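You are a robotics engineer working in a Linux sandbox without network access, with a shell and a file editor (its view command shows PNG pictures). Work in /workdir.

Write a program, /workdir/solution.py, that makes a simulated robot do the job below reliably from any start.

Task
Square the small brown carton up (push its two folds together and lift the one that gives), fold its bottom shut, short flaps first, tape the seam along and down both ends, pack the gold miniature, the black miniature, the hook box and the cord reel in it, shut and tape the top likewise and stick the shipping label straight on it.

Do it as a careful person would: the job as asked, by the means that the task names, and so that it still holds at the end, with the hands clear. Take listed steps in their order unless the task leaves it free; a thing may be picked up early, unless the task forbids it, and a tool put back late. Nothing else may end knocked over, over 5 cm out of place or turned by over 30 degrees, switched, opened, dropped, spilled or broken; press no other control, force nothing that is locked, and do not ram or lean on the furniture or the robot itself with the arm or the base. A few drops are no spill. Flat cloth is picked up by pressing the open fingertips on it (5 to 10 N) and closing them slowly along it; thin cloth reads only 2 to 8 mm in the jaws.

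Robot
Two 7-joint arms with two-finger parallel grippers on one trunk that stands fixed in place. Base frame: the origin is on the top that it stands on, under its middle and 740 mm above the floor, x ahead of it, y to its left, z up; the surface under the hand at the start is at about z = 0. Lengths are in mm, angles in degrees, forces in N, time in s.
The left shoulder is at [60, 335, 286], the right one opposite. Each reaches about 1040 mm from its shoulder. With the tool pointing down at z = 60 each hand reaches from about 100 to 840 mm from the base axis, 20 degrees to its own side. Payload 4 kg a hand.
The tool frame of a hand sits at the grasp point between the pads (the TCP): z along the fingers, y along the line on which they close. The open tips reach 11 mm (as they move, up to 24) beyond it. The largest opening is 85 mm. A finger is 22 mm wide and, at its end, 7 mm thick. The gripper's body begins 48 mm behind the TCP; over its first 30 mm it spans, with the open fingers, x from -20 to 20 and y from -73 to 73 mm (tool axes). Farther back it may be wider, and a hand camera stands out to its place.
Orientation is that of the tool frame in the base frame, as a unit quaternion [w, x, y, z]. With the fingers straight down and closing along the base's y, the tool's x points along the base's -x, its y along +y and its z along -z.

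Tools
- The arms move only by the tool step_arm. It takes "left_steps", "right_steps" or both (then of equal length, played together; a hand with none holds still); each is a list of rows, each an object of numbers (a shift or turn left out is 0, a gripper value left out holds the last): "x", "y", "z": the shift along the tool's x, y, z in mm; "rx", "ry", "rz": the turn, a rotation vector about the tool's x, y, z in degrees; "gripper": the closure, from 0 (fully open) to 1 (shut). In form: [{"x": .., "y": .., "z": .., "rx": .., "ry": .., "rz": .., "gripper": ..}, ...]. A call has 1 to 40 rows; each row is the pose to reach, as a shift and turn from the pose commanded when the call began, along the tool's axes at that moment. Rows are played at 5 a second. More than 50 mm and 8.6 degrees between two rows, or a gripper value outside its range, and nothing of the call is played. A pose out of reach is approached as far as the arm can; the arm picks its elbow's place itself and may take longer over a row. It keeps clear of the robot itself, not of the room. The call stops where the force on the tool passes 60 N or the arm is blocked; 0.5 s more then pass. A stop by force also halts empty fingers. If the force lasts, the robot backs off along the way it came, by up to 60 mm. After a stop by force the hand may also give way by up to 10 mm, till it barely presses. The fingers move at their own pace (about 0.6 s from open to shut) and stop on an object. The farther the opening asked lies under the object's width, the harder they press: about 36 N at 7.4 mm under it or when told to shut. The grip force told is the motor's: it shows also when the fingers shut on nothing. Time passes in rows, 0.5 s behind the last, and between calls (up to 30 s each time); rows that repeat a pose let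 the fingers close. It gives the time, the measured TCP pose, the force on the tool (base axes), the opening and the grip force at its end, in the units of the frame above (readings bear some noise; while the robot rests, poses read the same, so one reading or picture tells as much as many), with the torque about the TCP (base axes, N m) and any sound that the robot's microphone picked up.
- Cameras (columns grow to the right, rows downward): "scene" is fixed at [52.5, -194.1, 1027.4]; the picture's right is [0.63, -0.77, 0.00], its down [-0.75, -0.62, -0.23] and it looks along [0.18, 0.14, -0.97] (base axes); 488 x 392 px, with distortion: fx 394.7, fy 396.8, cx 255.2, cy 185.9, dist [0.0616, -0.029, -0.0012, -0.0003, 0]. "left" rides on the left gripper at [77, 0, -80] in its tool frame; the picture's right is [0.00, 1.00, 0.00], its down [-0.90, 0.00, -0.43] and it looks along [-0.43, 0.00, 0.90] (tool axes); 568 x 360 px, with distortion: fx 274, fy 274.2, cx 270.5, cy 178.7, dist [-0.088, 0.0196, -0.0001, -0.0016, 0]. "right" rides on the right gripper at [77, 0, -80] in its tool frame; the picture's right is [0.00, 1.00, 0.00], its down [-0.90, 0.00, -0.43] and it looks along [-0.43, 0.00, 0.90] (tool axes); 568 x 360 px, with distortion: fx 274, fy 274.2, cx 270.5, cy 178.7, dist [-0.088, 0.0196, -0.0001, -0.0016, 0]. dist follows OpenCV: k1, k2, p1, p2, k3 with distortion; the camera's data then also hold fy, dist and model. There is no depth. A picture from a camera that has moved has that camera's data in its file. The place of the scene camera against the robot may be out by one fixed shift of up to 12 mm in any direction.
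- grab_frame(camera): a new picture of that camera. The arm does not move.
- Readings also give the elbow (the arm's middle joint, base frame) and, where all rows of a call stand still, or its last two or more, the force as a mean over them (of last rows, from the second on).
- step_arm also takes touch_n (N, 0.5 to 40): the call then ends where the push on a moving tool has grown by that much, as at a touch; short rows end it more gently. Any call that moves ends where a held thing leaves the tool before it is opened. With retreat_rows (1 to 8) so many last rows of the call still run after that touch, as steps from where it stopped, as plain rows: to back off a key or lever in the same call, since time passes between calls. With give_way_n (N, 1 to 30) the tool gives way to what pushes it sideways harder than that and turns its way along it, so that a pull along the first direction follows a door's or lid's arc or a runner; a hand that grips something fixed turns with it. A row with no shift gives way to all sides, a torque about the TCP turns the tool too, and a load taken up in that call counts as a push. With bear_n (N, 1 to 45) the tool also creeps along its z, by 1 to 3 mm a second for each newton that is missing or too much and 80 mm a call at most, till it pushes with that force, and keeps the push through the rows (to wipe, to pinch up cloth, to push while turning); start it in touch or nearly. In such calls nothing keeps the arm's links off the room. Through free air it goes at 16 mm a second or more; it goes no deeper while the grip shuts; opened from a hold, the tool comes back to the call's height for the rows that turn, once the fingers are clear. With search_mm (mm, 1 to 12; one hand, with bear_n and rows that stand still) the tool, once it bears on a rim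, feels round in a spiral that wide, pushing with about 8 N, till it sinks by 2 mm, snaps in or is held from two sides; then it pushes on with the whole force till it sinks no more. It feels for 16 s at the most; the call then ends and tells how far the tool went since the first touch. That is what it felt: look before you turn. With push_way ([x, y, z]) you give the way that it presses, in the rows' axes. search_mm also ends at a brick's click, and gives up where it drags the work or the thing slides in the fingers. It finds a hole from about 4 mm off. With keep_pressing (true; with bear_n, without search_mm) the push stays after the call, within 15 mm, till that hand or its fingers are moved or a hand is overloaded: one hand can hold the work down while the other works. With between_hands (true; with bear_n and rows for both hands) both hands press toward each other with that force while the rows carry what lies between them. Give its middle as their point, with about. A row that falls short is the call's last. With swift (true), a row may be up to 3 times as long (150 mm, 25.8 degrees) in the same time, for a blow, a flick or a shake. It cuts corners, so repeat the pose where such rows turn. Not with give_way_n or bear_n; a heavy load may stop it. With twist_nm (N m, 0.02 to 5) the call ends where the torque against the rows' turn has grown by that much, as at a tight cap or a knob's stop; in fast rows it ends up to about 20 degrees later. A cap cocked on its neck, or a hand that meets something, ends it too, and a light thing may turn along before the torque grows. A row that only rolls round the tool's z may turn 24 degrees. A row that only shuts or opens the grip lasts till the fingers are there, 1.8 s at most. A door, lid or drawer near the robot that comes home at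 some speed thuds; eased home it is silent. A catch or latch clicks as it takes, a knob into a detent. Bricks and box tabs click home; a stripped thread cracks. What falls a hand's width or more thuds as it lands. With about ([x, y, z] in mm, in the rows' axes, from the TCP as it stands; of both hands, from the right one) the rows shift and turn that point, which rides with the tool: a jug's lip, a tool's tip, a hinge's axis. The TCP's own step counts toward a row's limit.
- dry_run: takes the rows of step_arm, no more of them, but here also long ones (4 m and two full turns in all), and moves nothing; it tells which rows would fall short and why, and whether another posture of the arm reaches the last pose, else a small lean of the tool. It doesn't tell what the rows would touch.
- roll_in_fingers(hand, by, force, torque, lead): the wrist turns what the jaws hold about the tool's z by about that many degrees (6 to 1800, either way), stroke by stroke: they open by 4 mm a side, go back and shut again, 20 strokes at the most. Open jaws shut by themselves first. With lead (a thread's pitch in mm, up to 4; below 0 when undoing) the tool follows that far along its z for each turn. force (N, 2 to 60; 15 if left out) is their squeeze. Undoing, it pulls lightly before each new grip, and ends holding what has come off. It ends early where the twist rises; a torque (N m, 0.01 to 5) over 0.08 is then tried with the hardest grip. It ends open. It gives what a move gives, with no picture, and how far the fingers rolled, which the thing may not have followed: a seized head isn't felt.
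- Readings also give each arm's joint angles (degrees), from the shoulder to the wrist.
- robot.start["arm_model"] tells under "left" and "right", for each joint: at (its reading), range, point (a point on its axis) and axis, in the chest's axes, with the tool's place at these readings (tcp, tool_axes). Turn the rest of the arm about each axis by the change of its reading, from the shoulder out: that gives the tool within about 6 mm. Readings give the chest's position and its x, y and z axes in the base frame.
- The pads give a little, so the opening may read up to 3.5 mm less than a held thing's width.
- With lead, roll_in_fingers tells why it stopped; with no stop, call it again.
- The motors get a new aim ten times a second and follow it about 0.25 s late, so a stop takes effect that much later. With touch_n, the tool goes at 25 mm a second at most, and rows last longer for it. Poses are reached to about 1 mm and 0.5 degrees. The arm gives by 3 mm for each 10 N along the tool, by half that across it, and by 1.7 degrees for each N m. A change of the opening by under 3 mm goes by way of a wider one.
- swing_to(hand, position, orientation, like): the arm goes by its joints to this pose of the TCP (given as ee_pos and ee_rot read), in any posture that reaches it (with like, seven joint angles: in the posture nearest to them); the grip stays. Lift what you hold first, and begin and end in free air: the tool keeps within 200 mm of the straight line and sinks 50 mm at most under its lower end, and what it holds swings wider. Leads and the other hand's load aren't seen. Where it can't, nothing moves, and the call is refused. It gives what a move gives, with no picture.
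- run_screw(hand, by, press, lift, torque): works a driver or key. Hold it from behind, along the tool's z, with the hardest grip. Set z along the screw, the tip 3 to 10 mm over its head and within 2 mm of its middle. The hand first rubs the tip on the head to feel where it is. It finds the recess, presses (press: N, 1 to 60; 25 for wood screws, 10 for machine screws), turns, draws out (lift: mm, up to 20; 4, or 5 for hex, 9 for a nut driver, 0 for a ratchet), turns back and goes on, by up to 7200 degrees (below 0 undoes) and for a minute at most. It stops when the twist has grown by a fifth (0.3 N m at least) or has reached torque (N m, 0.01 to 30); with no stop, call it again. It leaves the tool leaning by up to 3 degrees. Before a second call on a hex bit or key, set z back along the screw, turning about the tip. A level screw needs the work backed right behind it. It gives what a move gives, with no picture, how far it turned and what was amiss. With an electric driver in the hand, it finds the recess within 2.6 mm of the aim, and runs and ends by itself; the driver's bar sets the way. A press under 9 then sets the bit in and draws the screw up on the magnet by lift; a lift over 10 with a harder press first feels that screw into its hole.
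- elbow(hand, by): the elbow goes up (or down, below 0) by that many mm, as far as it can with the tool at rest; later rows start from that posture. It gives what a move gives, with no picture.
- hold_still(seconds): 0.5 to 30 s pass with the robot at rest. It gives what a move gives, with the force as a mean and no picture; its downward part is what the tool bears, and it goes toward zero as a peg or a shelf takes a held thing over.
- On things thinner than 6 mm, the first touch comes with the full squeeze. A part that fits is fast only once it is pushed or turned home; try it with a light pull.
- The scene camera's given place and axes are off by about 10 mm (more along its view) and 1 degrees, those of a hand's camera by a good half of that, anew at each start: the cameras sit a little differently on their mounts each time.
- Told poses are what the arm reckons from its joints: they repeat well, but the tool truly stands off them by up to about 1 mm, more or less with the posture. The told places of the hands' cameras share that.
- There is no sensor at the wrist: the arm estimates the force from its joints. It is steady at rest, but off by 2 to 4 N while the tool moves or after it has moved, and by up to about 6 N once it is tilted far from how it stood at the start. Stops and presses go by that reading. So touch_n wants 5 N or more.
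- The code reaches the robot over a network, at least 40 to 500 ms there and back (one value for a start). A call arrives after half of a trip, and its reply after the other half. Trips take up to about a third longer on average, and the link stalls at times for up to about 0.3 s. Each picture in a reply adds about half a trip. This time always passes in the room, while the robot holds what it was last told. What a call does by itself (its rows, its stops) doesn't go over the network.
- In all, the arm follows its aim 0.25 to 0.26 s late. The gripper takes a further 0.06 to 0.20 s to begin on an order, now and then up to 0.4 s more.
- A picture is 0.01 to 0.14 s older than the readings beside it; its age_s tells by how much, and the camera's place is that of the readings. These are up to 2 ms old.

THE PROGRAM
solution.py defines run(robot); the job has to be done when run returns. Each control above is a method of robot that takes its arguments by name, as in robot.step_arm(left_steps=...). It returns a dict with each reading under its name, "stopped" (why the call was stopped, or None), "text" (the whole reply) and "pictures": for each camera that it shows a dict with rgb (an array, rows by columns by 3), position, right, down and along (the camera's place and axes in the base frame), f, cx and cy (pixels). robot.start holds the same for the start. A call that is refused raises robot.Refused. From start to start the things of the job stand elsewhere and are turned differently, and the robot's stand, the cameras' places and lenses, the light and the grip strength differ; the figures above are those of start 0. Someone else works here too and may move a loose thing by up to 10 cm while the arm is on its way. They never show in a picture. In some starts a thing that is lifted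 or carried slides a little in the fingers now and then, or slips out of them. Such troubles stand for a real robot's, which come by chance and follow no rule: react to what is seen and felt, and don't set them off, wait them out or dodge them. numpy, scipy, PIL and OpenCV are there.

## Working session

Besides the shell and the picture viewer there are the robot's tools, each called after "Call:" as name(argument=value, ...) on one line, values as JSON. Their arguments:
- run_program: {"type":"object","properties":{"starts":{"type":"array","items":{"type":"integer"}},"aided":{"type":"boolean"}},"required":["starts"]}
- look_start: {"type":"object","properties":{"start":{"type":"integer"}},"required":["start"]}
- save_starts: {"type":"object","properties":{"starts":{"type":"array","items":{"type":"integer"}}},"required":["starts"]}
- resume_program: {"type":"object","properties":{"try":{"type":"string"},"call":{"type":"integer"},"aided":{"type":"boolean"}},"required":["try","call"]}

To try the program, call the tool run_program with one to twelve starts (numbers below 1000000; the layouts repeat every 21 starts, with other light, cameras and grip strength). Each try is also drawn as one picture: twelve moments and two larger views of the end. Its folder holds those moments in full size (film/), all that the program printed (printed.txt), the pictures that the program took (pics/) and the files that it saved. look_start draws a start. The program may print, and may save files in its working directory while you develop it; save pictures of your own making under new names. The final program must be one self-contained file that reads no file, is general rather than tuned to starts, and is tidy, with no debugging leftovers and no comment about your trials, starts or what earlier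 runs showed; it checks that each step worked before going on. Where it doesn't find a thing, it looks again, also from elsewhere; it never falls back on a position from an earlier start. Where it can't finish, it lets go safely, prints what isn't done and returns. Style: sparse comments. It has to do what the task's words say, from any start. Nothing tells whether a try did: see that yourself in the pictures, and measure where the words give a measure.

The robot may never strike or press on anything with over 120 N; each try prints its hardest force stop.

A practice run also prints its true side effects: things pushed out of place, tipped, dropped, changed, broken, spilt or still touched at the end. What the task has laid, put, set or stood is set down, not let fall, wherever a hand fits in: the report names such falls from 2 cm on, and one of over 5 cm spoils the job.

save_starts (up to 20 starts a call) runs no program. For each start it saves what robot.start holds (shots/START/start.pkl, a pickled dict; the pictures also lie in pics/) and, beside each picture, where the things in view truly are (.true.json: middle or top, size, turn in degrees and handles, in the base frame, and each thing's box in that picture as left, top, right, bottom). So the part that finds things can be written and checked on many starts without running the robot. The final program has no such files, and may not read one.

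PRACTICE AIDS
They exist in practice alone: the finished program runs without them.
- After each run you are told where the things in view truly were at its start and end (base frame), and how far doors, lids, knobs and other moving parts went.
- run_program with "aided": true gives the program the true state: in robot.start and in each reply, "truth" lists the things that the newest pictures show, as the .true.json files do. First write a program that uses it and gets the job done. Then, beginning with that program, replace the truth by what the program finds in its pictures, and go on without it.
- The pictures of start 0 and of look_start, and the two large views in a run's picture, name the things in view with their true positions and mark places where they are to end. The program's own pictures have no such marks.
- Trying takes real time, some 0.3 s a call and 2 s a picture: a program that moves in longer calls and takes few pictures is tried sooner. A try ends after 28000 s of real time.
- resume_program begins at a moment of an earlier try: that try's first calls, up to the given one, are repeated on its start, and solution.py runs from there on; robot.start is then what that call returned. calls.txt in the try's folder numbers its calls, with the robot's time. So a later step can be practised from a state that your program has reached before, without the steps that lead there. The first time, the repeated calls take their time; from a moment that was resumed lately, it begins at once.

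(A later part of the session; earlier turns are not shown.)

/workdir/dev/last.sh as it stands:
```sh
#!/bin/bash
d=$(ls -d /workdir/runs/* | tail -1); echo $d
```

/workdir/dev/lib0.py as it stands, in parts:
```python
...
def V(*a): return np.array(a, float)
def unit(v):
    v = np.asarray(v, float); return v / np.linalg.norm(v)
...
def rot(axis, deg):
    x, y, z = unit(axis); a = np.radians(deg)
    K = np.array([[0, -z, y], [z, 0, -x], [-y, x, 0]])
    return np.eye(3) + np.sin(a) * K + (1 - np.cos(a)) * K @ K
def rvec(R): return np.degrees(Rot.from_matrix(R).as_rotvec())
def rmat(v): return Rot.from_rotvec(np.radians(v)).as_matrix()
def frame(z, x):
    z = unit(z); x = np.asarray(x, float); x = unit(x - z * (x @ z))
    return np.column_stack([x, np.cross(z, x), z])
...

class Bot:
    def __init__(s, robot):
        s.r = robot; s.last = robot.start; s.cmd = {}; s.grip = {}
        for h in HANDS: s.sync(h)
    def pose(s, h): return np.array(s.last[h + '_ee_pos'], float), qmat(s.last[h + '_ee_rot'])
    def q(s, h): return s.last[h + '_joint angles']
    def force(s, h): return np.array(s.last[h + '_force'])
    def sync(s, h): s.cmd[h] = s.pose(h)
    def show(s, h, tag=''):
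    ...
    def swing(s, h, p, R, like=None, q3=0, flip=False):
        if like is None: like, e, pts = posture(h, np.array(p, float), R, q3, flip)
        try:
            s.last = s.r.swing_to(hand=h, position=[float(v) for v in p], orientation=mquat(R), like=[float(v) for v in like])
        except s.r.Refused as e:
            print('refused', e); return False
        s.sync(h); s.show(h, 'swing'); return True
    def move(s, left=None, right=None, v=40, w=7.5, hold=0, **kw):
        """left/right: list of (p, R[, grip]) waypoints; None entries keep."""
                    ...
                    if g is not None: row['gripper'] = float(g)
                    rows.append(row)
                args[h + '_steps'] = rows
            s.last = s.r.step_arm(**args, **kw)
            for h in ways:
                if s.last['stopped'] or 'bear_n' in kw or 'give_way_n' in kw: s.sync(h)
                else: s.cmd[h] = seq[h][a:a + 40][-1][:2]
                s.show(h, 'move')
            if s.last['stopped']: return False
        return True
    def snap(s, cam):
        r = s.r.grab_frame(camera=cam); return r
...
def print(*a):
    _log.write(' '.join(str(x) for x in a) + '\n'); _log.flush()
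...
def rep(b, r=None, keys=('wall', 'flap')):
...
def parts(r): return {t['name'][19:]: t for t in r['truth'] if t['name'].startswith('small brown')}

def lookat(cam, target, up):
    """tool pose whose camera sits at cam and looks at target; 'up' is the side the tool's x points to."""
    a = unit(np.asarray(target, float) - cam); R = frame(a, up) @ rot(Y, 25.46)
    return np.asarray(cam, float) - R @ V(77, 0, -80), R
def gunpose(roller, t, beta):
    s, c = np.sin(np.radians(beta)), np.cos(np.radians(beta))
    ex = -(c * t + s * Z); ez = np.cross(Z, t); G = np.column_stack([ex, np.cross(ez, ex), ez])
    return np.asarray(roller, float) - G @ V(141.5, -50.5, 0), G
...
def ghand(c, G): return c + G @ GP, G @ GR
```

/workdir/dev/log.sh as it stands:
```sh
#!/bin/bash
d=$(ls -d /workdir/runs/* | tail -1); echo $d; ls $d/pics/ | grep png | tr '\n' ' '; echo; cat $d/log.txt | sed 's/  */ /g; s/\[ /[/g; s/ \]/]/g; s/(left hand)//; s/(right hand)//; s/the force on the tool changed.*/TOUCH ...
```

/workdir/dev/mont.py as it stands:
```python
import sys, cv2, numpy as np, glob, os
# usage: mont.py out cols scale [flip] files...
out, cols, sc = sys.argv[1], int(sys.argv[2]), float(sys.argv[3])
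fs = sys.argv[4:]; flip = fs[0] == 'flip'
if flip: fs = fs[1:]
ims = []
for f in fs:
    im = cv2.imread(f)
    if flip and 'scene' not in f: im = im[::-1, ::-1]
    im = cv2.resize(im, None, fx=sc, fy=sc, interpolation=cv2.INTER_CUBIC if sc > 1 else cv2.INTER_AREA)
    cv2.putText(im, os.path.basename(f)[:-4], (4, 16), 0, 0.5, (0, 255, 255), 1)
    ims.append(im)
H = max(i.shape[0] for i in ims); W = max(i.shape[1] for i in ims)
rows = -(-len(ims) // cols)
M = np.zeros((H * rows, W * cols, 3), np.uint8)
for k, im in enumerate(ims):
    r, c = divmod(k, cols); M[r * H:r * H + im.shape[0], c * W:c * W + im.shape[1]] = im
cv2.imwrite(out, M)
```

View /workdir/a.png

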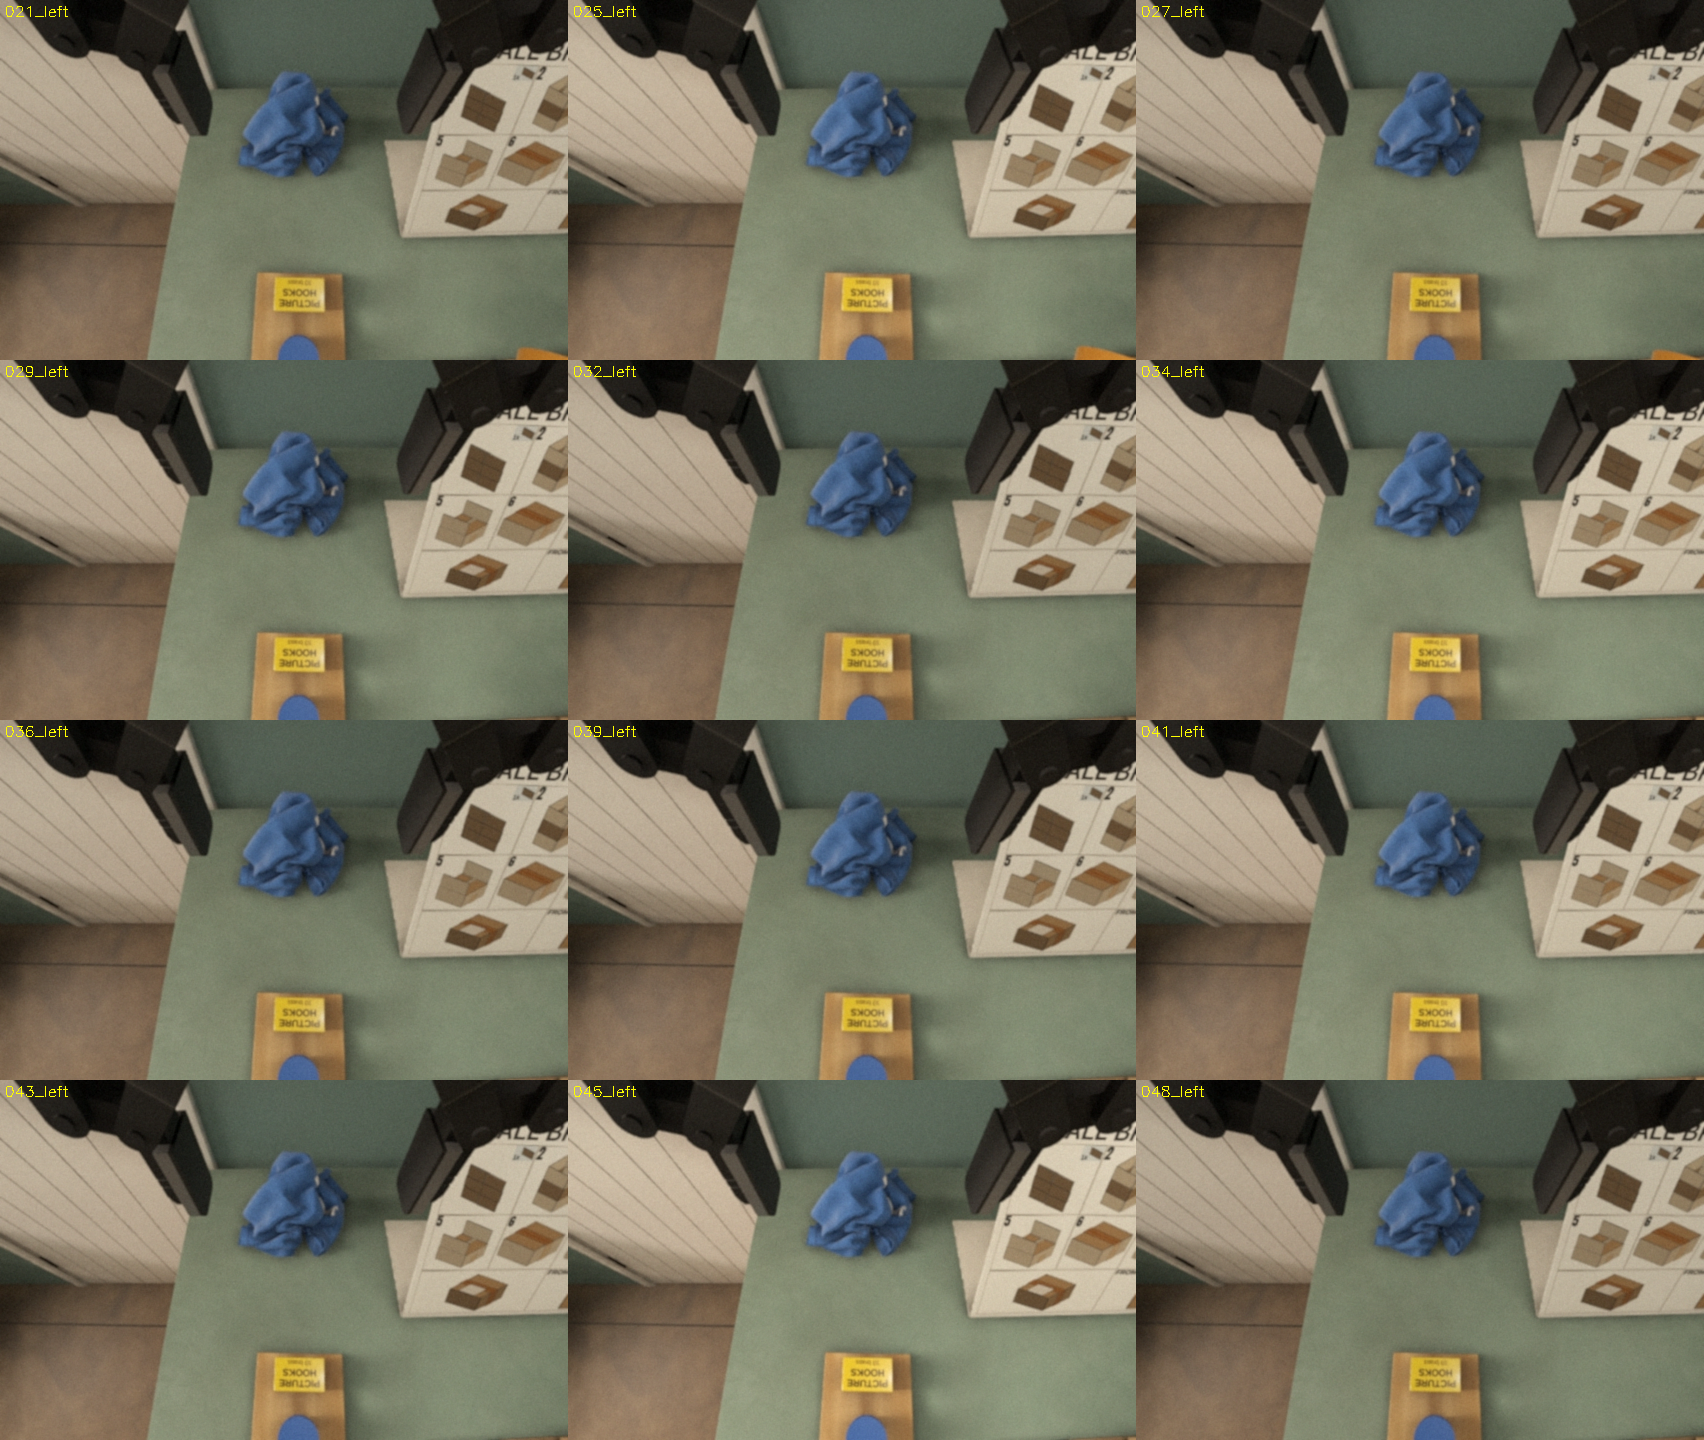

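```bash
cd /workdir; python3 - <<'EOF'
import cv2, numpy as np
a=cv2.imread('runs/014_start8/pics/049_scene.png')[90:290,170:420]
a=cv2.resize(a,None,fx=3,fy=3,interpolation=cv2.INTER_CUBIC)
f=cv2.imread('runs/014_start8/film.png')[600:,:640]
f=cv2.resize(f,(960,600))
cv2.imwrite('a.png',np.hstack([a,f]))
EOF
```

```text
(no output)
```

View /workdir/a.png

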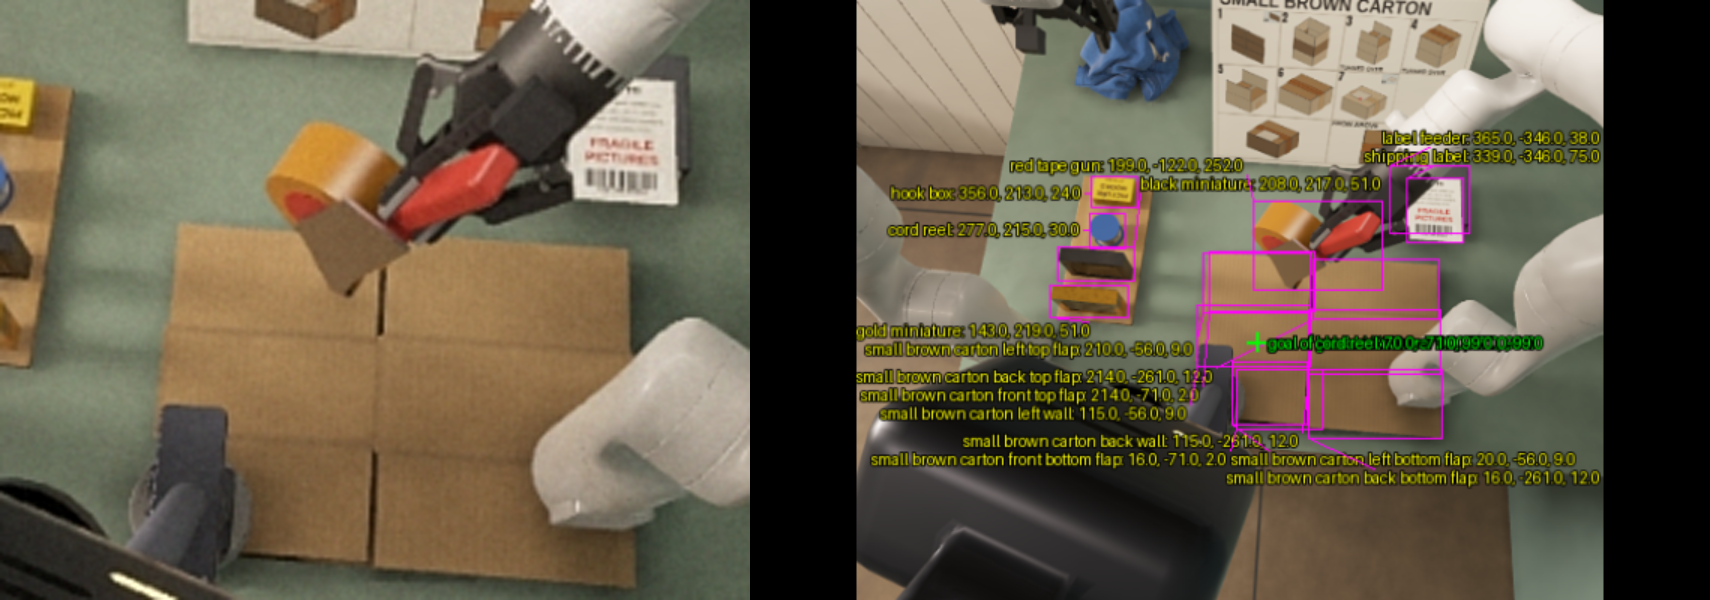

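```bash
cd /workdir; cat dev/lib0.py > solution.py; cat >> solution.py <<'EOF'

def run(robot):
    b = Bot(robot)
    def tq(): print('   F', b.last['right_force'], 'T', b.last['right_torque'], b.last.get('sound'))
    t = unit(V(-0.5, -0.87, 0))
    b.move(left=lookat(V(400, 130, 190), V(215, -100, 40), Z))
    r0 = V(235, -60, 0)
    H = lambda s, z, be=70: ghand(*gunpose(r0 + s * t + z * Z, t, be))
    b.move(right=H(0, 36), hold=3); b.snap('left')
    b.move(right=H(0, 19), v=3, hold=3); tq(); b.snap('left')
    for s in (30, 100):
        b.move(right=H(s, 19.5 + s * 0.02), v=5, hold=2); tq(); b.snap('left')
    b.snap('scene')
    for s, h in ((110, 10), (110, 40), (70, 60)):
        b.move(right=H(s, 22 + h), v=5, hold=2); tq(); b.snap('left')
    b.snap('scene')
EOF
```

```text
(no output)
```

Call:
resume_program(try="013_start8", call=12, aided=true)

```text
start 8: the program ran to its end; ended at 64 s after 17 calls; force stops 0; side effects: parcel gun is still touched; picture: runs/015_start8/film.png
truly, at the start (base frame, mm): gold miniature middle [143.0, 219.0, 51.0], turned 89.0 degrees; small brown carton inside top [70.0, -71.0, 99.0], turned -90.0 degrees; black miniature middle [208.0, 217.0, 51.0], turned 89.0 degrees; hook box middle [356.0, 213.0, 24.0], turned 89.0 degrees; cord reel middle [277.0, 215.0, 30.0], turned 89.0 degrees; shipping label middle [339.0, -346.0, 75.0], turned -90.0 degrees; carton leaflet middle [540.0, -166.0, 133.0], turned -90.0 degrees; label feeder middle [365.0, -346.0, 38.0], turned -90.0 degrees; small brown carton front top flap middle [214.0, -71.0, 2.0], turned to 0.0 degrees (shut 90.0, open 0.0); small brown carton left top flap middle [210.0, -56.0, 9.0], turned to 0.0 degrees (shut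 90.0, open 0.0); small brown carton back top flap middle [214.0, -261.0, 12.0], turned to 0.0 degrees (shut 90.0, open 0.0); order board middle [253.0, 216.0, 6.0], turned 89.0 degrees; blue team shirt middle [654.0, 221.0, 31.0], its own corners (two of the hem, then the upper outer ends) [[686.0, 232.0, 9.0], [660.0, 239.0, 1.0], [596.0, 307.0, 1.0], [681.0, 121.0, 2.0]], the middle of its top edge [610.0, 204.0, 2.0], 21% lying open; small brown carton left wall middle [115.0, -56.0, 9.0], turned to 2.0 degrees (shut 90.0, open 0.0); small brown carton back wall middle [115.0, -261.0, 12.0], turned to 178.0 degrees (shut 90.0, open 0.0)
truly, at the end (base frame, mm): small brown carton middle [115.0, -71.0, 2.0], turned -90.0 degrees; gold miniature middle [143.0, 219.0, 51.0], turned 89.0 degrees; small brown carton inside top [70.0, -71.0, 99.0], turned -90.0 degrees; black miniature middle [208.0, 217.0, 51.0], turned 89.0 degrees; hook box middle [356.0, 213.0, 24.0], turned 89.0 degrees; cord reel middle [277.0, 215.0, 30.0], turned 89.0 degrees; shipping label middle [339.0, -346.0, 75.0], turned -90.0 degrees; red tape gun middle [199.0, -121.0, 233.0], turned 61.0 degrees; order board middle [253.0, 216.0, 6.0], turned 89.0 degrees; small brown carton left top flap middle [210.0, -56.0, 9.0], turned to 0.3 degrees (shut 90.0, open 0.0); small brown carton front top flap middle [214.0, -71.0, 2.0], turned to 0.0 degrees (shut 90.0, open 0.0); small brown carton left wall middle [115.0, -56.0, 9.0], turned to 2.0 degrees (shut 90.0, open 0.0); small brown carton back top flap middle [214.0, -261.0, 12.0], turned to 0.3 degrees (shut 90.0, open 0.0); small brown carton back wall middle [115.0, -261.0, 12.0], turned to 178.0 degrees (shut 90.0, open 0.0); carton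 leaflet middle [540.0, -166.0, 133.0], turned -90.0 degrees; small brown carton right top flap middle [210.0, -276.0, 5.0], turned to -0.0 degrees (shut 90.0, open 0.0)
truly, parts that move: small brown carton front top flap turns from 90 (shut) to 0 (open) degrees: 0 at the start, 0 to 0 on the way, 0 at the end; small brown carton left top flap turns from 90 (shut) to 0 (open) degrees: 0 at the start, 0 to 0.4 on the way, 0.3 at the end; small brown carton back top flap turns from 90 (shut) to 0 (open) degrees: 0 at the start, 0 to 0.3 on the way, 0.3 at the end; small brown carton left wall turns from 90 (shut) to 0 (open) degrees: 2 at the start, 2 to 2 on the way, 2 at the end; small brown carton back wall turns from 90 (shut) to 0 (open) degrees: 178 at the start, 178 to 178 on the way, 178 at the end; small brown carton left bottom flap turns from 90 (shut) to 0 (open) degrees: 0 at the start, 0 to 0 on the way, 0 at the end; small brown carton front bottom flap turns from 90 (shut) to 0 (open) degrees: 0 at the start, 0 to 0 on the way, 0 at the end; small brown carton right top flap turns from 90 (shut) to 0 (open) degrees: -0 at the start, -0 to -0 on the way, -0 at the end
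```

```bash
cd /workdir; bash dev/log.sh 200; d=$(bash dev/last.sh); python3 dev/mont.py a.png 3 1 $(ls $d/pics/*.png)
```

```text
/workdir/runs/015_start8
023_left.png 025_left.png 027_left.png 030_left.png 031_scene.png 033_left.png 035_left.png 038_left.png 039_scene.png 
 45.6 move l p [350.6 68.7 110.9] d [-0.5 -0.5 -0.1] F [-3.8 -1. 5.9] w 85.1 q [-11 74 -21 92 -42 85 156] 
 47.8 move r p [217.9 -90.3 229.3] d [0.2 -0.2 0.] F [-1.4 -0.4 -2.9] w 21.8 q [10 18 -2 125 137 -71 173] 
 50.3 move r p [217.6 -89.6 214.8] d [-0.1 0.5 2.5] F [-1.5 -0.8 2.5] w 21.8 q [10 20 -3 127 136 -69 176] 
 F [-1.5, -0.8, 2.5] T [0.25, -0.14, 0.0] None
 52.7 move r p [203.7 -115.6 215.2] d [0.9 0.5 1.8] F [-0.3 -0.5 3.4] w 21.8 q [-4 19 -14 130 140 -67 176] 
 F [-0.3, -0.5, 3.4] T [0.58, -0.17, -0.13] None
 56.8 move r p [168.8 -176.5 217.3] d [0.9 0.3 2.5] F [-1. -0.2 4.3] w 21.8 q [-35 18 -36 135 151 -66 177] 
 F [-1.0, -0.2, 4.3] T [0.54, -0.31, -0.18] None
 58.5 move r p [163.3 -185.8 225.1] d [0.4 -0.3 -0.2] F [-0.7 -1. -4.1] w 21.8 q [-38 16 -38 134 153 -69 176] 
 F [-0.7, -1.0, -4.1] T [0.27, 0.05, -0.17] None
 60.8 move r p [163.3 -185.4 255.3] d [0.4 0.1 0.] F [-1.7 -0.4 -4.1] w 21.8 q [-40 11 -38 132 152 -77 175] 
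 F [-1.7, -0.4, -4.1] T [0.09, -0.05, -0.27] None
 63.6 move r p [182.9 -150.4 275.1] d [0.1 0.4 -0.2] F [-2.1 -0.6 -3.] w 21.8 q [-35 11 -41 127 148 -78 168] 
 F [-2.1, -0.6, -3.0] T [0.01, -0.3, -0.13] None
```

View /workdir/a.png

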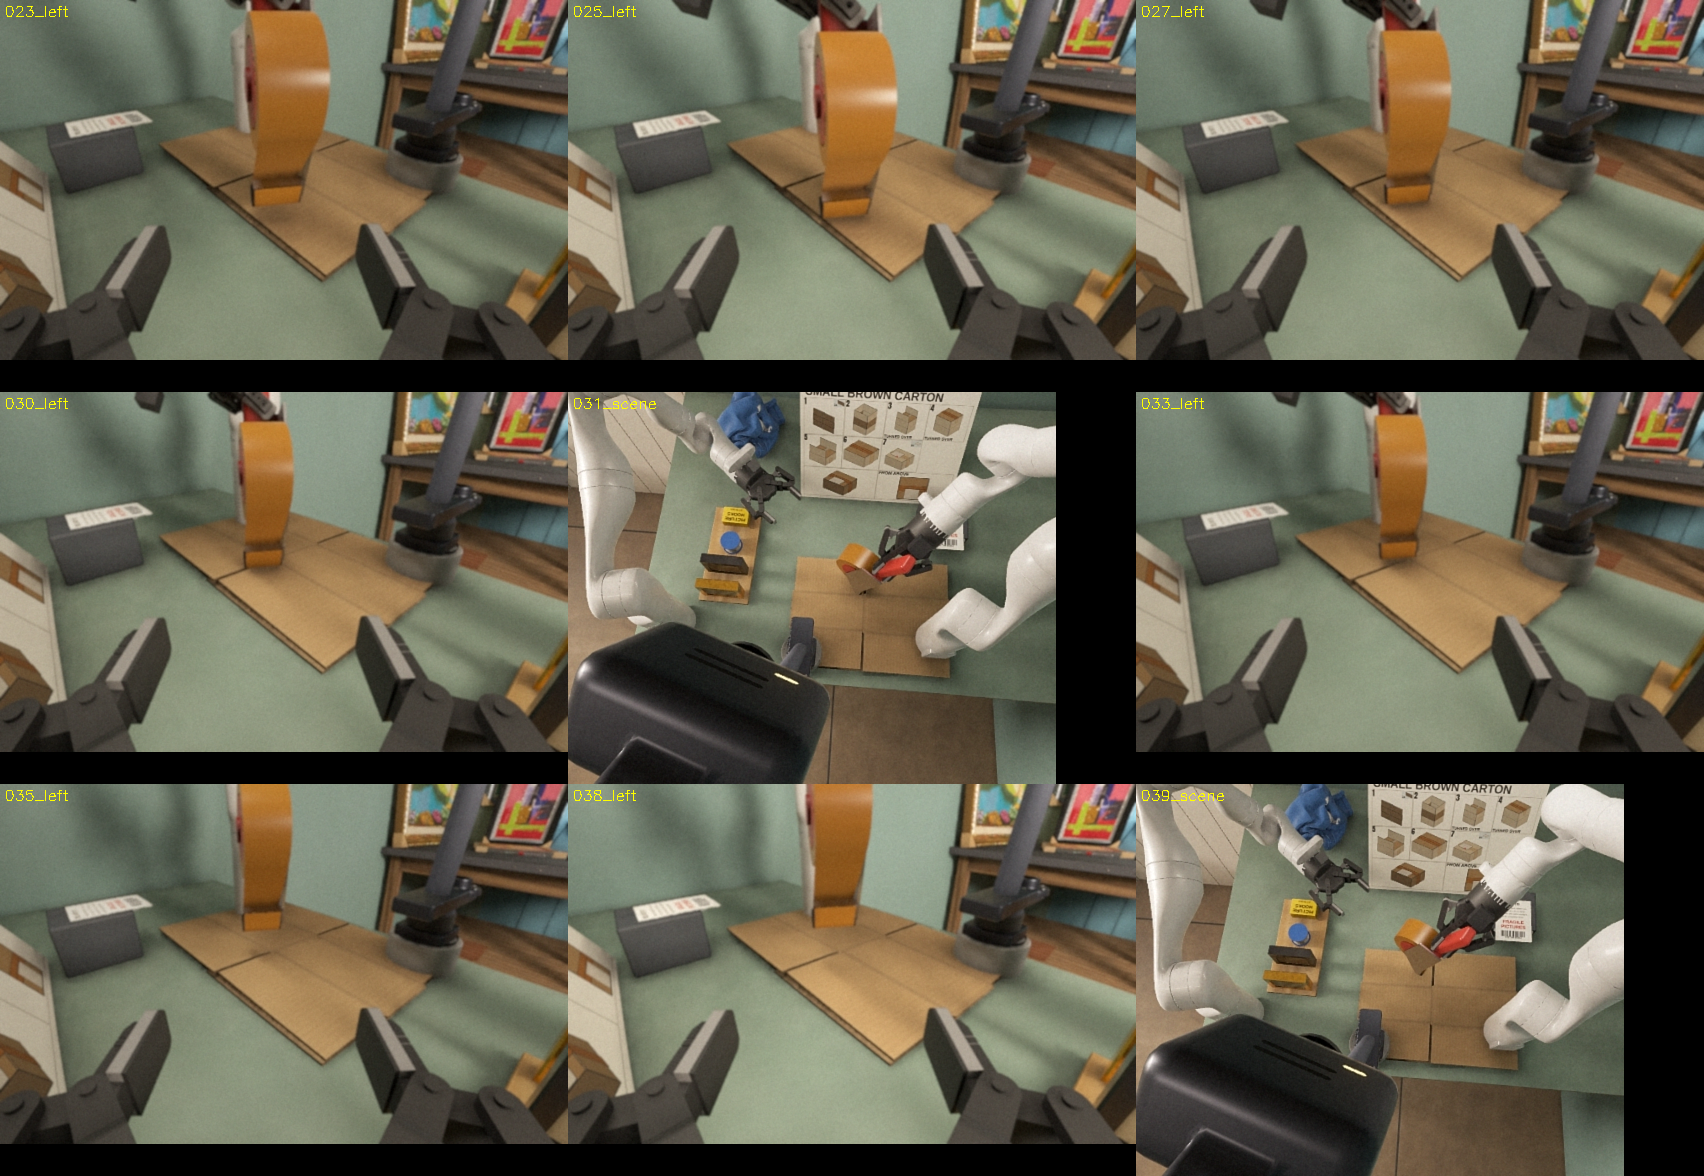

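```bash
cd /workdir; cat runs/013_start8/calls.txt | head -13 | tr '\n' ';'; cat dev/lib0.py > solution.py; cat >> solution.py <<'EOF'

def run(robot):
    b = Bot(robot)
    def tq(): print('   F', b.last['right_force'], 'T', b.last['right_torque'], b.last.get('sound'))
    t = -Y
    r0 = V(215, -180, 0)
    H = lambda s, z, be=70: ghand(*gunpose(r0 + s * t + z * Z, t, be))
    b.swing('right', *H(0, 150))
    b.move(left=lookat(V(400, 110, 170), V(215, -200, 40), Z))
    for be, dz in ((70, 7), (45, 5), (20, 5), (95, 4), (120, 4)):
        b.move(right=H(0, 36, be), hold=1)
        b.move(right=H(0, 26 - dz, be), v=5, hold=5); tq()
        b.move(right=H(50, 26 - dz, be), v=5, hold=2); tq(); b.snap('left')
        b.move(right=H(55, 45, be), v=5, hold=2); tq(); b.snap('left'); rep(b)
    b.snap('scene')
EOF
```

```text
1 11.4 s swing_to;2 14.8 s swing_to;3 16.2 s step_arm;4 16.2 s grab_frame;5 18.4 s step_arm;6 18.5 s grab_frame;7 20.5 s step_arm;8 23.8 s step_arm;9 23.9 s grab_frame;10 30.1 s swing_to;11 40.9 s swing_to;12 42.3 s step_arm;13 59.2 s swing_to;
```

Call:
resume_program(try="013_start8", call=12, aided=true)

```text
start 8: the program ran to its end; ended at 82 s after 33 calls; force stops 0; side effects: parcel gun is still touched; picture: runs/016_start8/film.png
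truly, at the start (base frame, mm): gold miniature middle [143.0, 219.0, 51.0], turned 89.0 degrees; small brown carton inside top [70.0, -71.0, 99.0], turned -90.0 degrees; black miniature middle [208.0, 217.0, 51.0], turned 89.0 degrees; hook box middle [356.0, 213.0, 24.0], turned 89.0 degrees; cord reel middle [277.0, 215.0, 30.0], turned 89.0 degrees; shipping label middle [339.0, -346.0, 75.0], turned -90.0 degrees; carton leaflet middle [540.0, -166.0, 133.0], turned -90.0 degrees; label feeder middle [365.0, -346.0, 38.0], turned -90.0 degrees; small brown carton front top flap middle [214.0, -71.0, 2.0], turned to 0.0 degrees (shut 90.0, open 0.0); small brown carton left top flap middle [210.0, -56.0, 9.0], turned to 0.0 degrees (shut 90.0, open 0.0); small brown carton back top flap middle [214.0, -261.0, 12.0], turned to 0.0 degrees (shut 90.0, open 0.0); order board middle [253.0, 216.0, 6.0], turned 89.0 degrees; blue team shirt middle [654.0, 221.0, 31.0], its own corners (two of the hem, then the upper outer ends) [[686.0, 232.0, 9.0], [660.0, 239.0, 1.0], [596.0, 307.0, 1.0], [681.0, 121.0, 2.0]], the middle of its top edge [610.0, 204.0, 2.0], 21% lying open; small brown carton left wall middle [115.0, -56.0, 9.0], turned to 2.0 degrees (shut 90.0, open 0.0); small brown carton back wall middle [115.0, -261.0, 12.0], turned to 178.0 degrees (shut 90.0, open 0.0)
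truly, at the end (base frame, mm): small brown carton middle [115.0, -71.0, 2.0], turned -90.0 degrees; gold miniature middle [143.0, 219.0, 51.0], turned 89.0 degrees; small brown carton inside top [70.0, -71.0, 99.0], turned -90.0 degrees; black miniature middle [208.0, 217.0, 51.0], turned 89.0 degrees; hook box middle [356.0, 213.0, 24.0], turned 89.0 degrees; cord reel middle [277.0, 215.0, 30.0], turned 89.0 degrees; shipping label middle [339.0, -346.0, 75.0], turned -90.0 degrees; red tape gun middle [216.0, -81.0, 144.0], turned -92.0 degrees; small brown carton left top flap middle [210.0, -56.0, 9.0], turned to 0.3 degrees (shut 90.0, open 0.0); small brown carton front top flap middle [214.0, -71.0, 2.0], turned to -0.0 degrees (shut 90.0, open 0.0); small brown carton left wall middle [115.0, -56.0, 9.0], turned to 2.0 degrees (shut 90.0, open 0.0); order board middle [253.0, 216.0, 6.0], turned 89.0 degrees; small brown carton left bottom flap middle [20.0, -56.0, 9.0], turned to 0.0 degrees (shut 90.0, open 0.0); carton leaflet middle [540.0, -166.0, 133.0], turned -90.0 degrees; small brown carton front bottom flap middle [16.0, -71.0, 2.0], turned to 0.0 degrees (shut 90.0, open 0.0); small brown carton back top flap middle [214.0, -261.0, 12.0], turned to 0.3 degrees (shut 90.0, open 0.0)
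truly, parts that move: small brown carton front top flap turns from 90 (shut) to 0 (open) degrees: 0 at the start, 0 to 0.1 on the way, -0 at the end; small brown carton left top flap turns from 90 (shut) to 0 (open) degrees: 0 at the start, 0 to 0.4 on the way, 0.3 at the end; small brown carton back top flap turns from 90 (shut) to 0 (open) degrees: 0 at the start, 0 to 0.4 on the way, 0.3 at the end; small brown carton left wall turns from 90 (shut) to 0 (open) degrees: 2 at the start, 2 to 2 on the way, 2 at the end; small brown carton back wall turns from 90 (shut) to 0 (open) degrees: 178 at the start, 178 to 178 on the way, 178 at the end; small brown carton left bottom flap turns from 90 (shut) to 0 (open) degrees: 0 at the start, 0 to 0 on the way, 0 at the end; small brown carton front bottom flap turns from 90 (shut) to 0 (open) degrees: 0 at the start, 0 to 0 on the way, 0 at the end; small brown carton back bottom flap turns from 90 (shut) to 0 (open) degrees: 0 at the start, 0 to 0 on the way, 0 at the end
```

```bash
cd /workdir; bash dev/log.sh 200; d=$(bash dev/last.sh); python3 - <<EOF
import cv2,glob,numpy as np
fs=sorted(glob.glob('$d/pics/*left.png'))
ims=[cv2.resize(cv2.imread(f)[100:240,190:370],None,fx=2,fy=2,interpolation=cv2.INTER_CUBIC) for f in fs]
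cv2.imwrite('a.png',np.vstack([np.hstack(ims[0::2]),np.hstack(ims[1::2])]))
EOF
```

```text
/workdir/runs/016_start8
026_left.png 029_left.png 033_left.png 035_left.png 040_left.png 042_left.png 048_left.png 050_left.png 055_left.png 057_left.png 058_scene.png 
refused it found no way there; nothing moved
 45.9 move l p [354.8 35.3 101.] d [-0.5 0.2 -0.3] F [-5.9 -1.7 5.6] w 85.1 q [-12 81 -24 95 -49 81 161] 
 48.0 move r p [215.3 -214.1 229.] d [0.3 0.6 -0.3] F [-1.4 -0.9 -3.8] w 21.8 q [-20 29 -36 114 169 -83 175] 
 50.4 move r p [215. -215.3 217.6] d [0. -0.6 5.3] F [-1.3 -2.3 15.1] w 21.8 q [-20 30 -36 115 170 -81 176] 
 F [-1.3, -2.3, 15.1] T [0.3, -0.17, 0.09] None
 52.8 move r p [215.6 -252.2 216.2] d [0.6 12.5 3.9] F [-1.8 0.6 6.2] w 21.8 q [-29 32 -41 115 175 -82 177] 
 F [-1.8, 0.6, 6.2] T [0.66, 0.03, -0.09] None
 55.0 move r p [215.3 -257.7 238.8] d [0.3 12. 0.5] F [-2.7 0.7 -4.3] w 21.8 q [-32 29 -43 114 175 -86 176] 
 F [-2.7, 0.7, -4.3] T [0.06, -0.22, -0.12] None
 T bW=178 body [115.0, -71.0, 2.0] yaw -90.0 tilt 0 in [70.0, -71.0, 99.0] -90.0
 55.9 move r p [215.3 -258.7 236.6] d [0.3 34.4 40.1] F [-2.1 0.3 -3.6] w 21.8 q [-35 31 -46 114 176 -86 175] 
 56.7 move r p [214.9 -258.8 234.1] d [-0.1 34.3 52.6] F [-2.1 -0.1 -4.5] w 21.8 q [-34 31 -46 114 176 -85 175] 
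 F [-2.1, -0.1, -4.5] T [0.06, -0.2, -0.06] None
 57.6 move r p [214.8 -260.9 237.] d [-0.2 82.2 55.5] F [-2.3 -0.2 -4.2] w 21.8 q [-35 31 -46 114 175 -86 175] 
 F [-2.3, -0.2, -4.2] T [0.08, -0.15, -0.22] None
 59.7 move r p [214.5 -255.9 261.3] d [-0.5 92.2 55.8] F [-1.3 0. -4.3] w 21.8 q [-36 28 -48 112 173 -90 175] 
 F [-1.3, 0.0, -4.3] T [0.09, -0.33, -0.19] None
 T bW=178 body [115.0, -71.0, 2.0] yaw -90.0 tilt 0 in [70.0, -71.0, 99.0] -90.0 lW=2
 60.6 move r p [215. -260.1 250.2] d [0. 90.3 116.5] F [-2.4 0.2 -4.1] w 21.8 q [-42 33 -53 113 175 -87 175] 
 61.3 move r p [214.8 -260.2 250.5] d [-0.2 90.2 131.8] F [-2.2 -0.5 -3.7] w 21.8 q [-42 33 -53 113 175 -87 175] 
 F [-2.2, -0.5, -3.7] T [0.07, -0.27, -0.22] None
 62.5 move r p [214.2 -265.4 257.9] d [-0.8 135. 139.2] F [-2.2 -0.8 -4.3] w 21.8 q [-43 32 -54 113 175 -89 176] 
 F [-2.2, -0.8, -4.3] T [0.05, -0.31, -0.22] None
 64.6 move r p [214.6 -252.6 278.2] d [-0.4 152.8 135.5] F [-3. 0.3 -4.7] w 21.8 q [-42 30 -55 111 173 -92 174] 
 F [-3.0, 0.3, -4.7] T [0.09, -0.24, -0.08] None
 T bW=178 body [115.0, -71.0, 2.0] yaw -90.0 tilt 0 in [70.0, -71.0, 99.0] -90.0 lW=2
 67.7 move r p [217.7 2.7 145.4] d [2.7 132.5 -80.4] F [-1.7 2.9 -5.4] w 21.8 q [45 64 -17 64 172 -112 98] 
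 69.9 move r p [218.1 -3.7 142.1] d [3.1 126.1 -69.7] F [-3.4 9. 11.1] w 21.8 q [46 63 -12 66 171 -111 101] 
 F [-3.4, 9.0, 11.1] T [-0.02, -0.05, 0.4] None
 72.8 move r p [217.8 -42.5 170.1] d [2.8 137.3 -41.7] F [-2.5 1.3 -5.6] w 21.8 q [43 58 -12 74 172 -110 103] 
 F [-2.5, 1.3, -5.6] T [0.11, 0.03, 0.26] None
 74.9 move r p [218.1 -29.9 190.1] d [3.1 154.9 -44.7] F [-1.4 2.6 -5.9] w 21.8 q [44 57 -13 71 171 -113 102] 
 F [-1.4, 2.6, -5.9] T [0.03, 0.01, 0.19] None
 T body [115.0, -71.0, 2.0] yaw -90.0 tilt 0 in [70.0, -71.0, 99.0] -90.0 lW=2
 76.0 move r p [218.2 -7.2 141.4] d [3.2 47. -45.4] F [-2.5 1.7 -5.8] w 21.8 q [47 68 -15 61 172 -118 92] 
 77.0 move r p [218.5 -8.5 138.7] d [3.5 45.7 -34.1] F [-2.3 2. -6.3] w 21.8 q [46 68 -15 61 172 -117 93] 
 F [-2.3, 2.0, -6.3] T [0.1, -0.04, 0.39] None
 79.9 move r p [217.6 -52.6 163.2] d [2.6 51.6 -9.6] F [-2.1 1.2 -5.5] w 21.8 q [43 62 -15 72 174 -114 95] 
 F [-2.1, 1.2, -5.5] T [0.09, -0.07, 0.08] None
 82.0 move r p [217.8 -46.1 185.1] d [2.8 63.1 -10.7] F [-2.7 0.9 -5.1] w 21.8 q [44 61 -15 70 173 -116 94] 
 F [-2.7, 0.9, -5.1] T [0.23, -0.03, 0.29] None
 T body [115.0, -71.0, 2.0] yaw -90.0 tilt 0 in [70.0, -71.0, 99.0] -90.0 lW=2
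```

View /workdir/a.png

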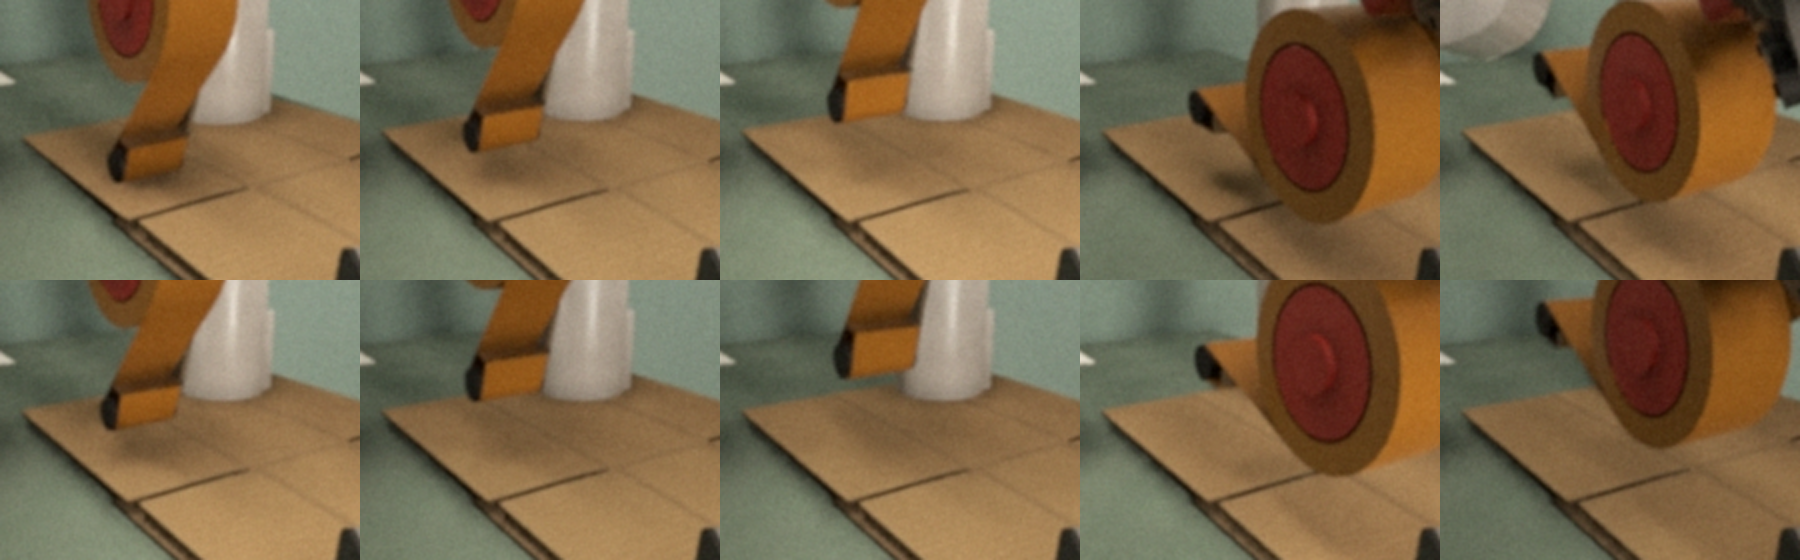

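```bash
cd /workdir; python3 - <<'EOF'
s=open('dev/lib0.py').read()
s=s.replace("print('refused', e); return False","print('refused', e); raise SystemExit_()")
s=s.replace("            if s.last['stopped']: return False\n","            if s.last['stopped']: return False\n            if any(np.linalg.norm(s.pose(h)[0] - s.cmd[h][0]) > 22 for h in ways): print('SHORT', s.last['text'][-300:]); raise SystemExit_()\n")
s=s.replace("class Bot:","class SystemExit_(Exception): pass\nclass Bot:")
s+='''
def run(robot):
    b = Bot(robot)
    try: job(robot, b)
    except SystemExit_: print('ABORT'); b.snap('scene')
def reach(w): return float(np.interp(w, [0, 20, 45, 65, 85], [24, 23.7, 21.5, 17.5, 11]))
def touching(point, R, out, w=0.):
    """TCP at which the fingertips' foremost corner lies in the plane through point with outward normal out."""
    ext = 11 * abs(R[:, 0] @ out) + (7 + w / 2) * abs(R[:, 1] @ out)
    return np.asarray(point, float) + out * ext - R[:, 2] * reach(w), R, 1 - w / 85
def slerp(R0, R1, s): return R0 @ rmat(s * rvec(R0.T @ R1))
'''
open('dev/lib0.py','w').write(s)
EOF
head -14 runs/012_start8/calls.txt | tr '\n' ';'
cat dev/lib0.py > solution.py; cat >> solution.py <<'EOF'

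def job(robot, b):
    u = rot(Z, -27) @ Y; n = np.cross(u, Z)
    pl, RL = b.cmd['left']; pr, RR = b.cmd['right']
    C0 = pr + 24 * RR[:, 2] + 11 * u
    def pos(th):
        t = np.radians(th)
        F = np.interp(th, [0, 4, 10, 18, 33, 50, 70, 80], [22, 22, 15, 10, 7, 4, 2, 0]) / 1.2
        a = np.interp(th, [50, 78], [0, 13])
        R = rot(n, a) @ RR
        t1 = min(t, np.radians(80))
        P = C0 + u * (F / 2 + 220 * (1 - np.cos(t1)) - 2.0 * max(0, th - 80)) + Z * 20 * np.sin(np.radians(a))
        dz = np.interp(th, [20, 70], [0, 3])
        return (pl - F / 2 * u + (220 * np.sin(t) - dz) * Z + 220 * (np.cos(t) - np.cos(t1)) * u, RL), (P - R @ V(-11, 0, 24), R)
    b.move(left=pos(0)[0], right=pos(0)[1], hold=2, v=3)
    w = [pos(t) for t in np.arange(2, 91, 2)]
    b.move(left=[x[0] for x in w], right=[x[1] for x in w], hold=2)
    r = b.snap('scene'); rep(b, r); P = parts(r); print(P.get('back wall'), P.get(''))
    c = np.array(P['back wall']['pivot']) + 95 * u; c[2] = 0
    pl, RL = b.cmd['left']
    s = np.sign(RL[:, 1] @ u); off = V(0, s * 22.5, 21.5); t0 = pl + RL @ off
    print('outer tip', (t0 - c) @ u, (t0 - c) @ n, t0[2])
    RH = frame(-u, -n); W = []
    for k in np.linspace(0, 1, 11)[1:]:
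        R = slerp(RL, RH, k); W.append((t0 - R @ off - Z * 4 * k, R))
    face = (t0 - c) @ u
    W.append((c + face * u + 21.5 * u + 170 * Z, RH))
    R1 = frame(-(0.5 * n - 0.55 * u + 0.66 * Z), -n)
    b.move(left=W, right=touching(c - 125 * u + 170 * Z, R1, -u), v=12); rep(b)
    b.move(left=(c + face * u + 24 * u + 170 * Z, RH, 1), hold=3); rep(b)
    R2 = frame(-(0.25 * n + 0.7 * u + 0.67 * Z), -n)
    b.move(left=[touching(c + face * u + 170 * Z, slerp(RH, R2, k), u) for k in np.linspace(0, 1, 9)[1:]]); rep(b)
    b.move(left=touching(c + 94 * u + 170 * Z, R2, u), right=touching(c - 94 * u + 170 * Z, R1, -u), v=6, hold=3); rep(b)
    rep(b, b.snap('scene'))
EOF
```

```text
1 6.1 s swing_to;2 18.1 s swing_to;3 20.0 s step_arm;4 21.8 s step_arm;5 23.5 s step_arm;6 27.5 s step_arm;7 28.7 s step_arm;8 28.8 s grab_frame;9 32.4 s step_arm;10 34.5 s step_arm;11 35.3 s step_arm;12 38.5 s step_arm;13 40.3 s step_arm;14 45.9 s step_arm;
```

Call:
resume_program(try="012_start8", call=12, aided=true)

```text
start 8: the program ran to its end; ended at 54 s after 6 calls; force stops 0; side effects: parcel is still touched; picture: runs/017_start8/film.png
truly, at the start (base frame, mm): gold miniature middle [143.0, 219.0, 51.0], turned 89.0 degrees; small brown carton inside top [70.0, -71.0, 99.0], turned -90.0 degrees; black miniature middle [208.0, 217.0, 51.0], turned 89.0 degrees; hook box middle [356.0, 213.0, 24.0], turned 89.0 degrees; cord reel middle [277.0, 215.0, 30.0], turned 89.0 degrees; shipping label middle [339.0, -346.0, 75.0], turned -90.0 degrees; carton leaflet middle [540.0, -166.0, 133.0], turned -90.0 degrees; label feeder middle [365.0, -346.0, 38.0], turned -90.0 degrees; small brown carton front top flap middle [214.0, -71.0, 2.0], turned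 to 0.0 degrees (shut 90.0, open 0.0); small brown carton left top flap middle [210.0, -56.0, 9.0], turned to 0.0 degrees (shut 90.0, open 0.0); small brown carton back top flap middle [214.0, -261.0, 12.0], turned to 0.0 degrees (shut 90.0, open 0.0); order board middle [253.0, 216.0, 6.0], turned 89.0 degrees; blue team shirt middle [654.0, 221.0, 31.0], its own corners (two of the hem, then the upper outer ends) [[686.0, 232.0, 9.0], [660.0, 239.0, 1.0], [596.0, 307.0, 1.0], [681.0, 121.0, 2.0]], the middle of its top edge [610.0, 204.0, 2.0], 21% lying open; small brown carton left wall middle [115.0, -56.0, 9.0], turned to 2.0 degrees (shut 90.0, open 0.0); small brown carton back wall middle [115.0, -261.0, 12.0], turned to 178.0 degrees (shut 90.0, open 0.0)
truly, at the end (base frame, mm): small brown carton middle [269.0, -16.0, 114.0], turned 64.0 degrees; gold miniature middle [143.0, 219.0, 51.0], turned 89.0 degrees; black miniature middle [208.0, 217.0, 51.0], turned 89.0 degrees; hook box middle [356.0, 213.0, 24.0], turned 89.0 degrees; cord reel middle [277.0, 215.0, 30.0], turned 89.0 degrees; shipping label middle [339.0, -346.0, 75.0], turned -90.0 degrees; small brown carton back wall middle [184.0, -190.0, 114.0], turned to 89.2 degrees (shut 90.0, open 0.0); small brown carton left wall middle [225.0, -104.0, 225.0], turned to 90.8 degrees (shut 90.0, open 0.0); small brown carton back top flap middle [273.0, -232.0, 114.0], turned to 1.5 degrees (shut 90.0, open 0.0); small brown carton left top flap middle [311.0, -146.0, 225.0], turned to 0.0 degrees (shut 90.0, open 0.0); small brown carton back bottom flap middle [95.0, -147.0, 114.0], turned to 0.0 degrees (shut 90.0, open 0.0); small brown carton left bottom flap middle [140.0, -63.0, 225.0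], turned to 0.0 degrees (shut 90.0, open 0.0); small brown carton front top flap middle [357.0, -59.0, 114.0], turned to 0.0 degrees (shut 90.0, open 0.0); small brown carton front bottom flap middle [180.0, 28.0, 114.0], turned to 0.1 degrees (shut 90.0, open 0.0); small brown carton right wall middle [227.0, -101.0, 2.0], turned to 90.8 degrees (shut 90.0, open 0.0); small brown carton right bottom flap middle [142.0, -60.0, 2.0], turned to 0.0 degrees (shut 90.0, open 0.0)
truly, parts that move: small brown carton front top flap turns from 90 (shut) to 0 (open) degrees: 0 at the start, 0 to 0 on the way, 0 at the end; small brown carton left top flap turns from 90 (shut) to 0 (open) degrees: 0 at the start, 0 to 0 on the way, 0 at the end; small brown carton back top flap turns from 90 (shut) to 0 (open) degrees: 0 at the start, 0 to 7 on the way, 1.5 at the end; small brown carton left wall turns from 90 (shut) to 0 (open) degrees: 2 at the start, 2 to 90.8 on the way, 90.8 at the end; small brown carton back wall turns from 90 (shut) to 0 (open) degrees: 178 at the start, 89.2 to 178 on the way, 89.2 at the end; small brown carton right wall turns from 90 (shut) to 0 (open) degrees: 2 at the start, 2 to 90.8 on the way, 90.8 at the end; small brown carton back bottom flap turns from 90 (shut) to 0 (open) degrees: 0 at the start, 0 to 0 on the way, 0 at the end; small brown carton left bottom flap turns from 90 (shut) to 0 (open) degrees: 0 at the start, 0 to 0 on the way, 0 at the end
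```

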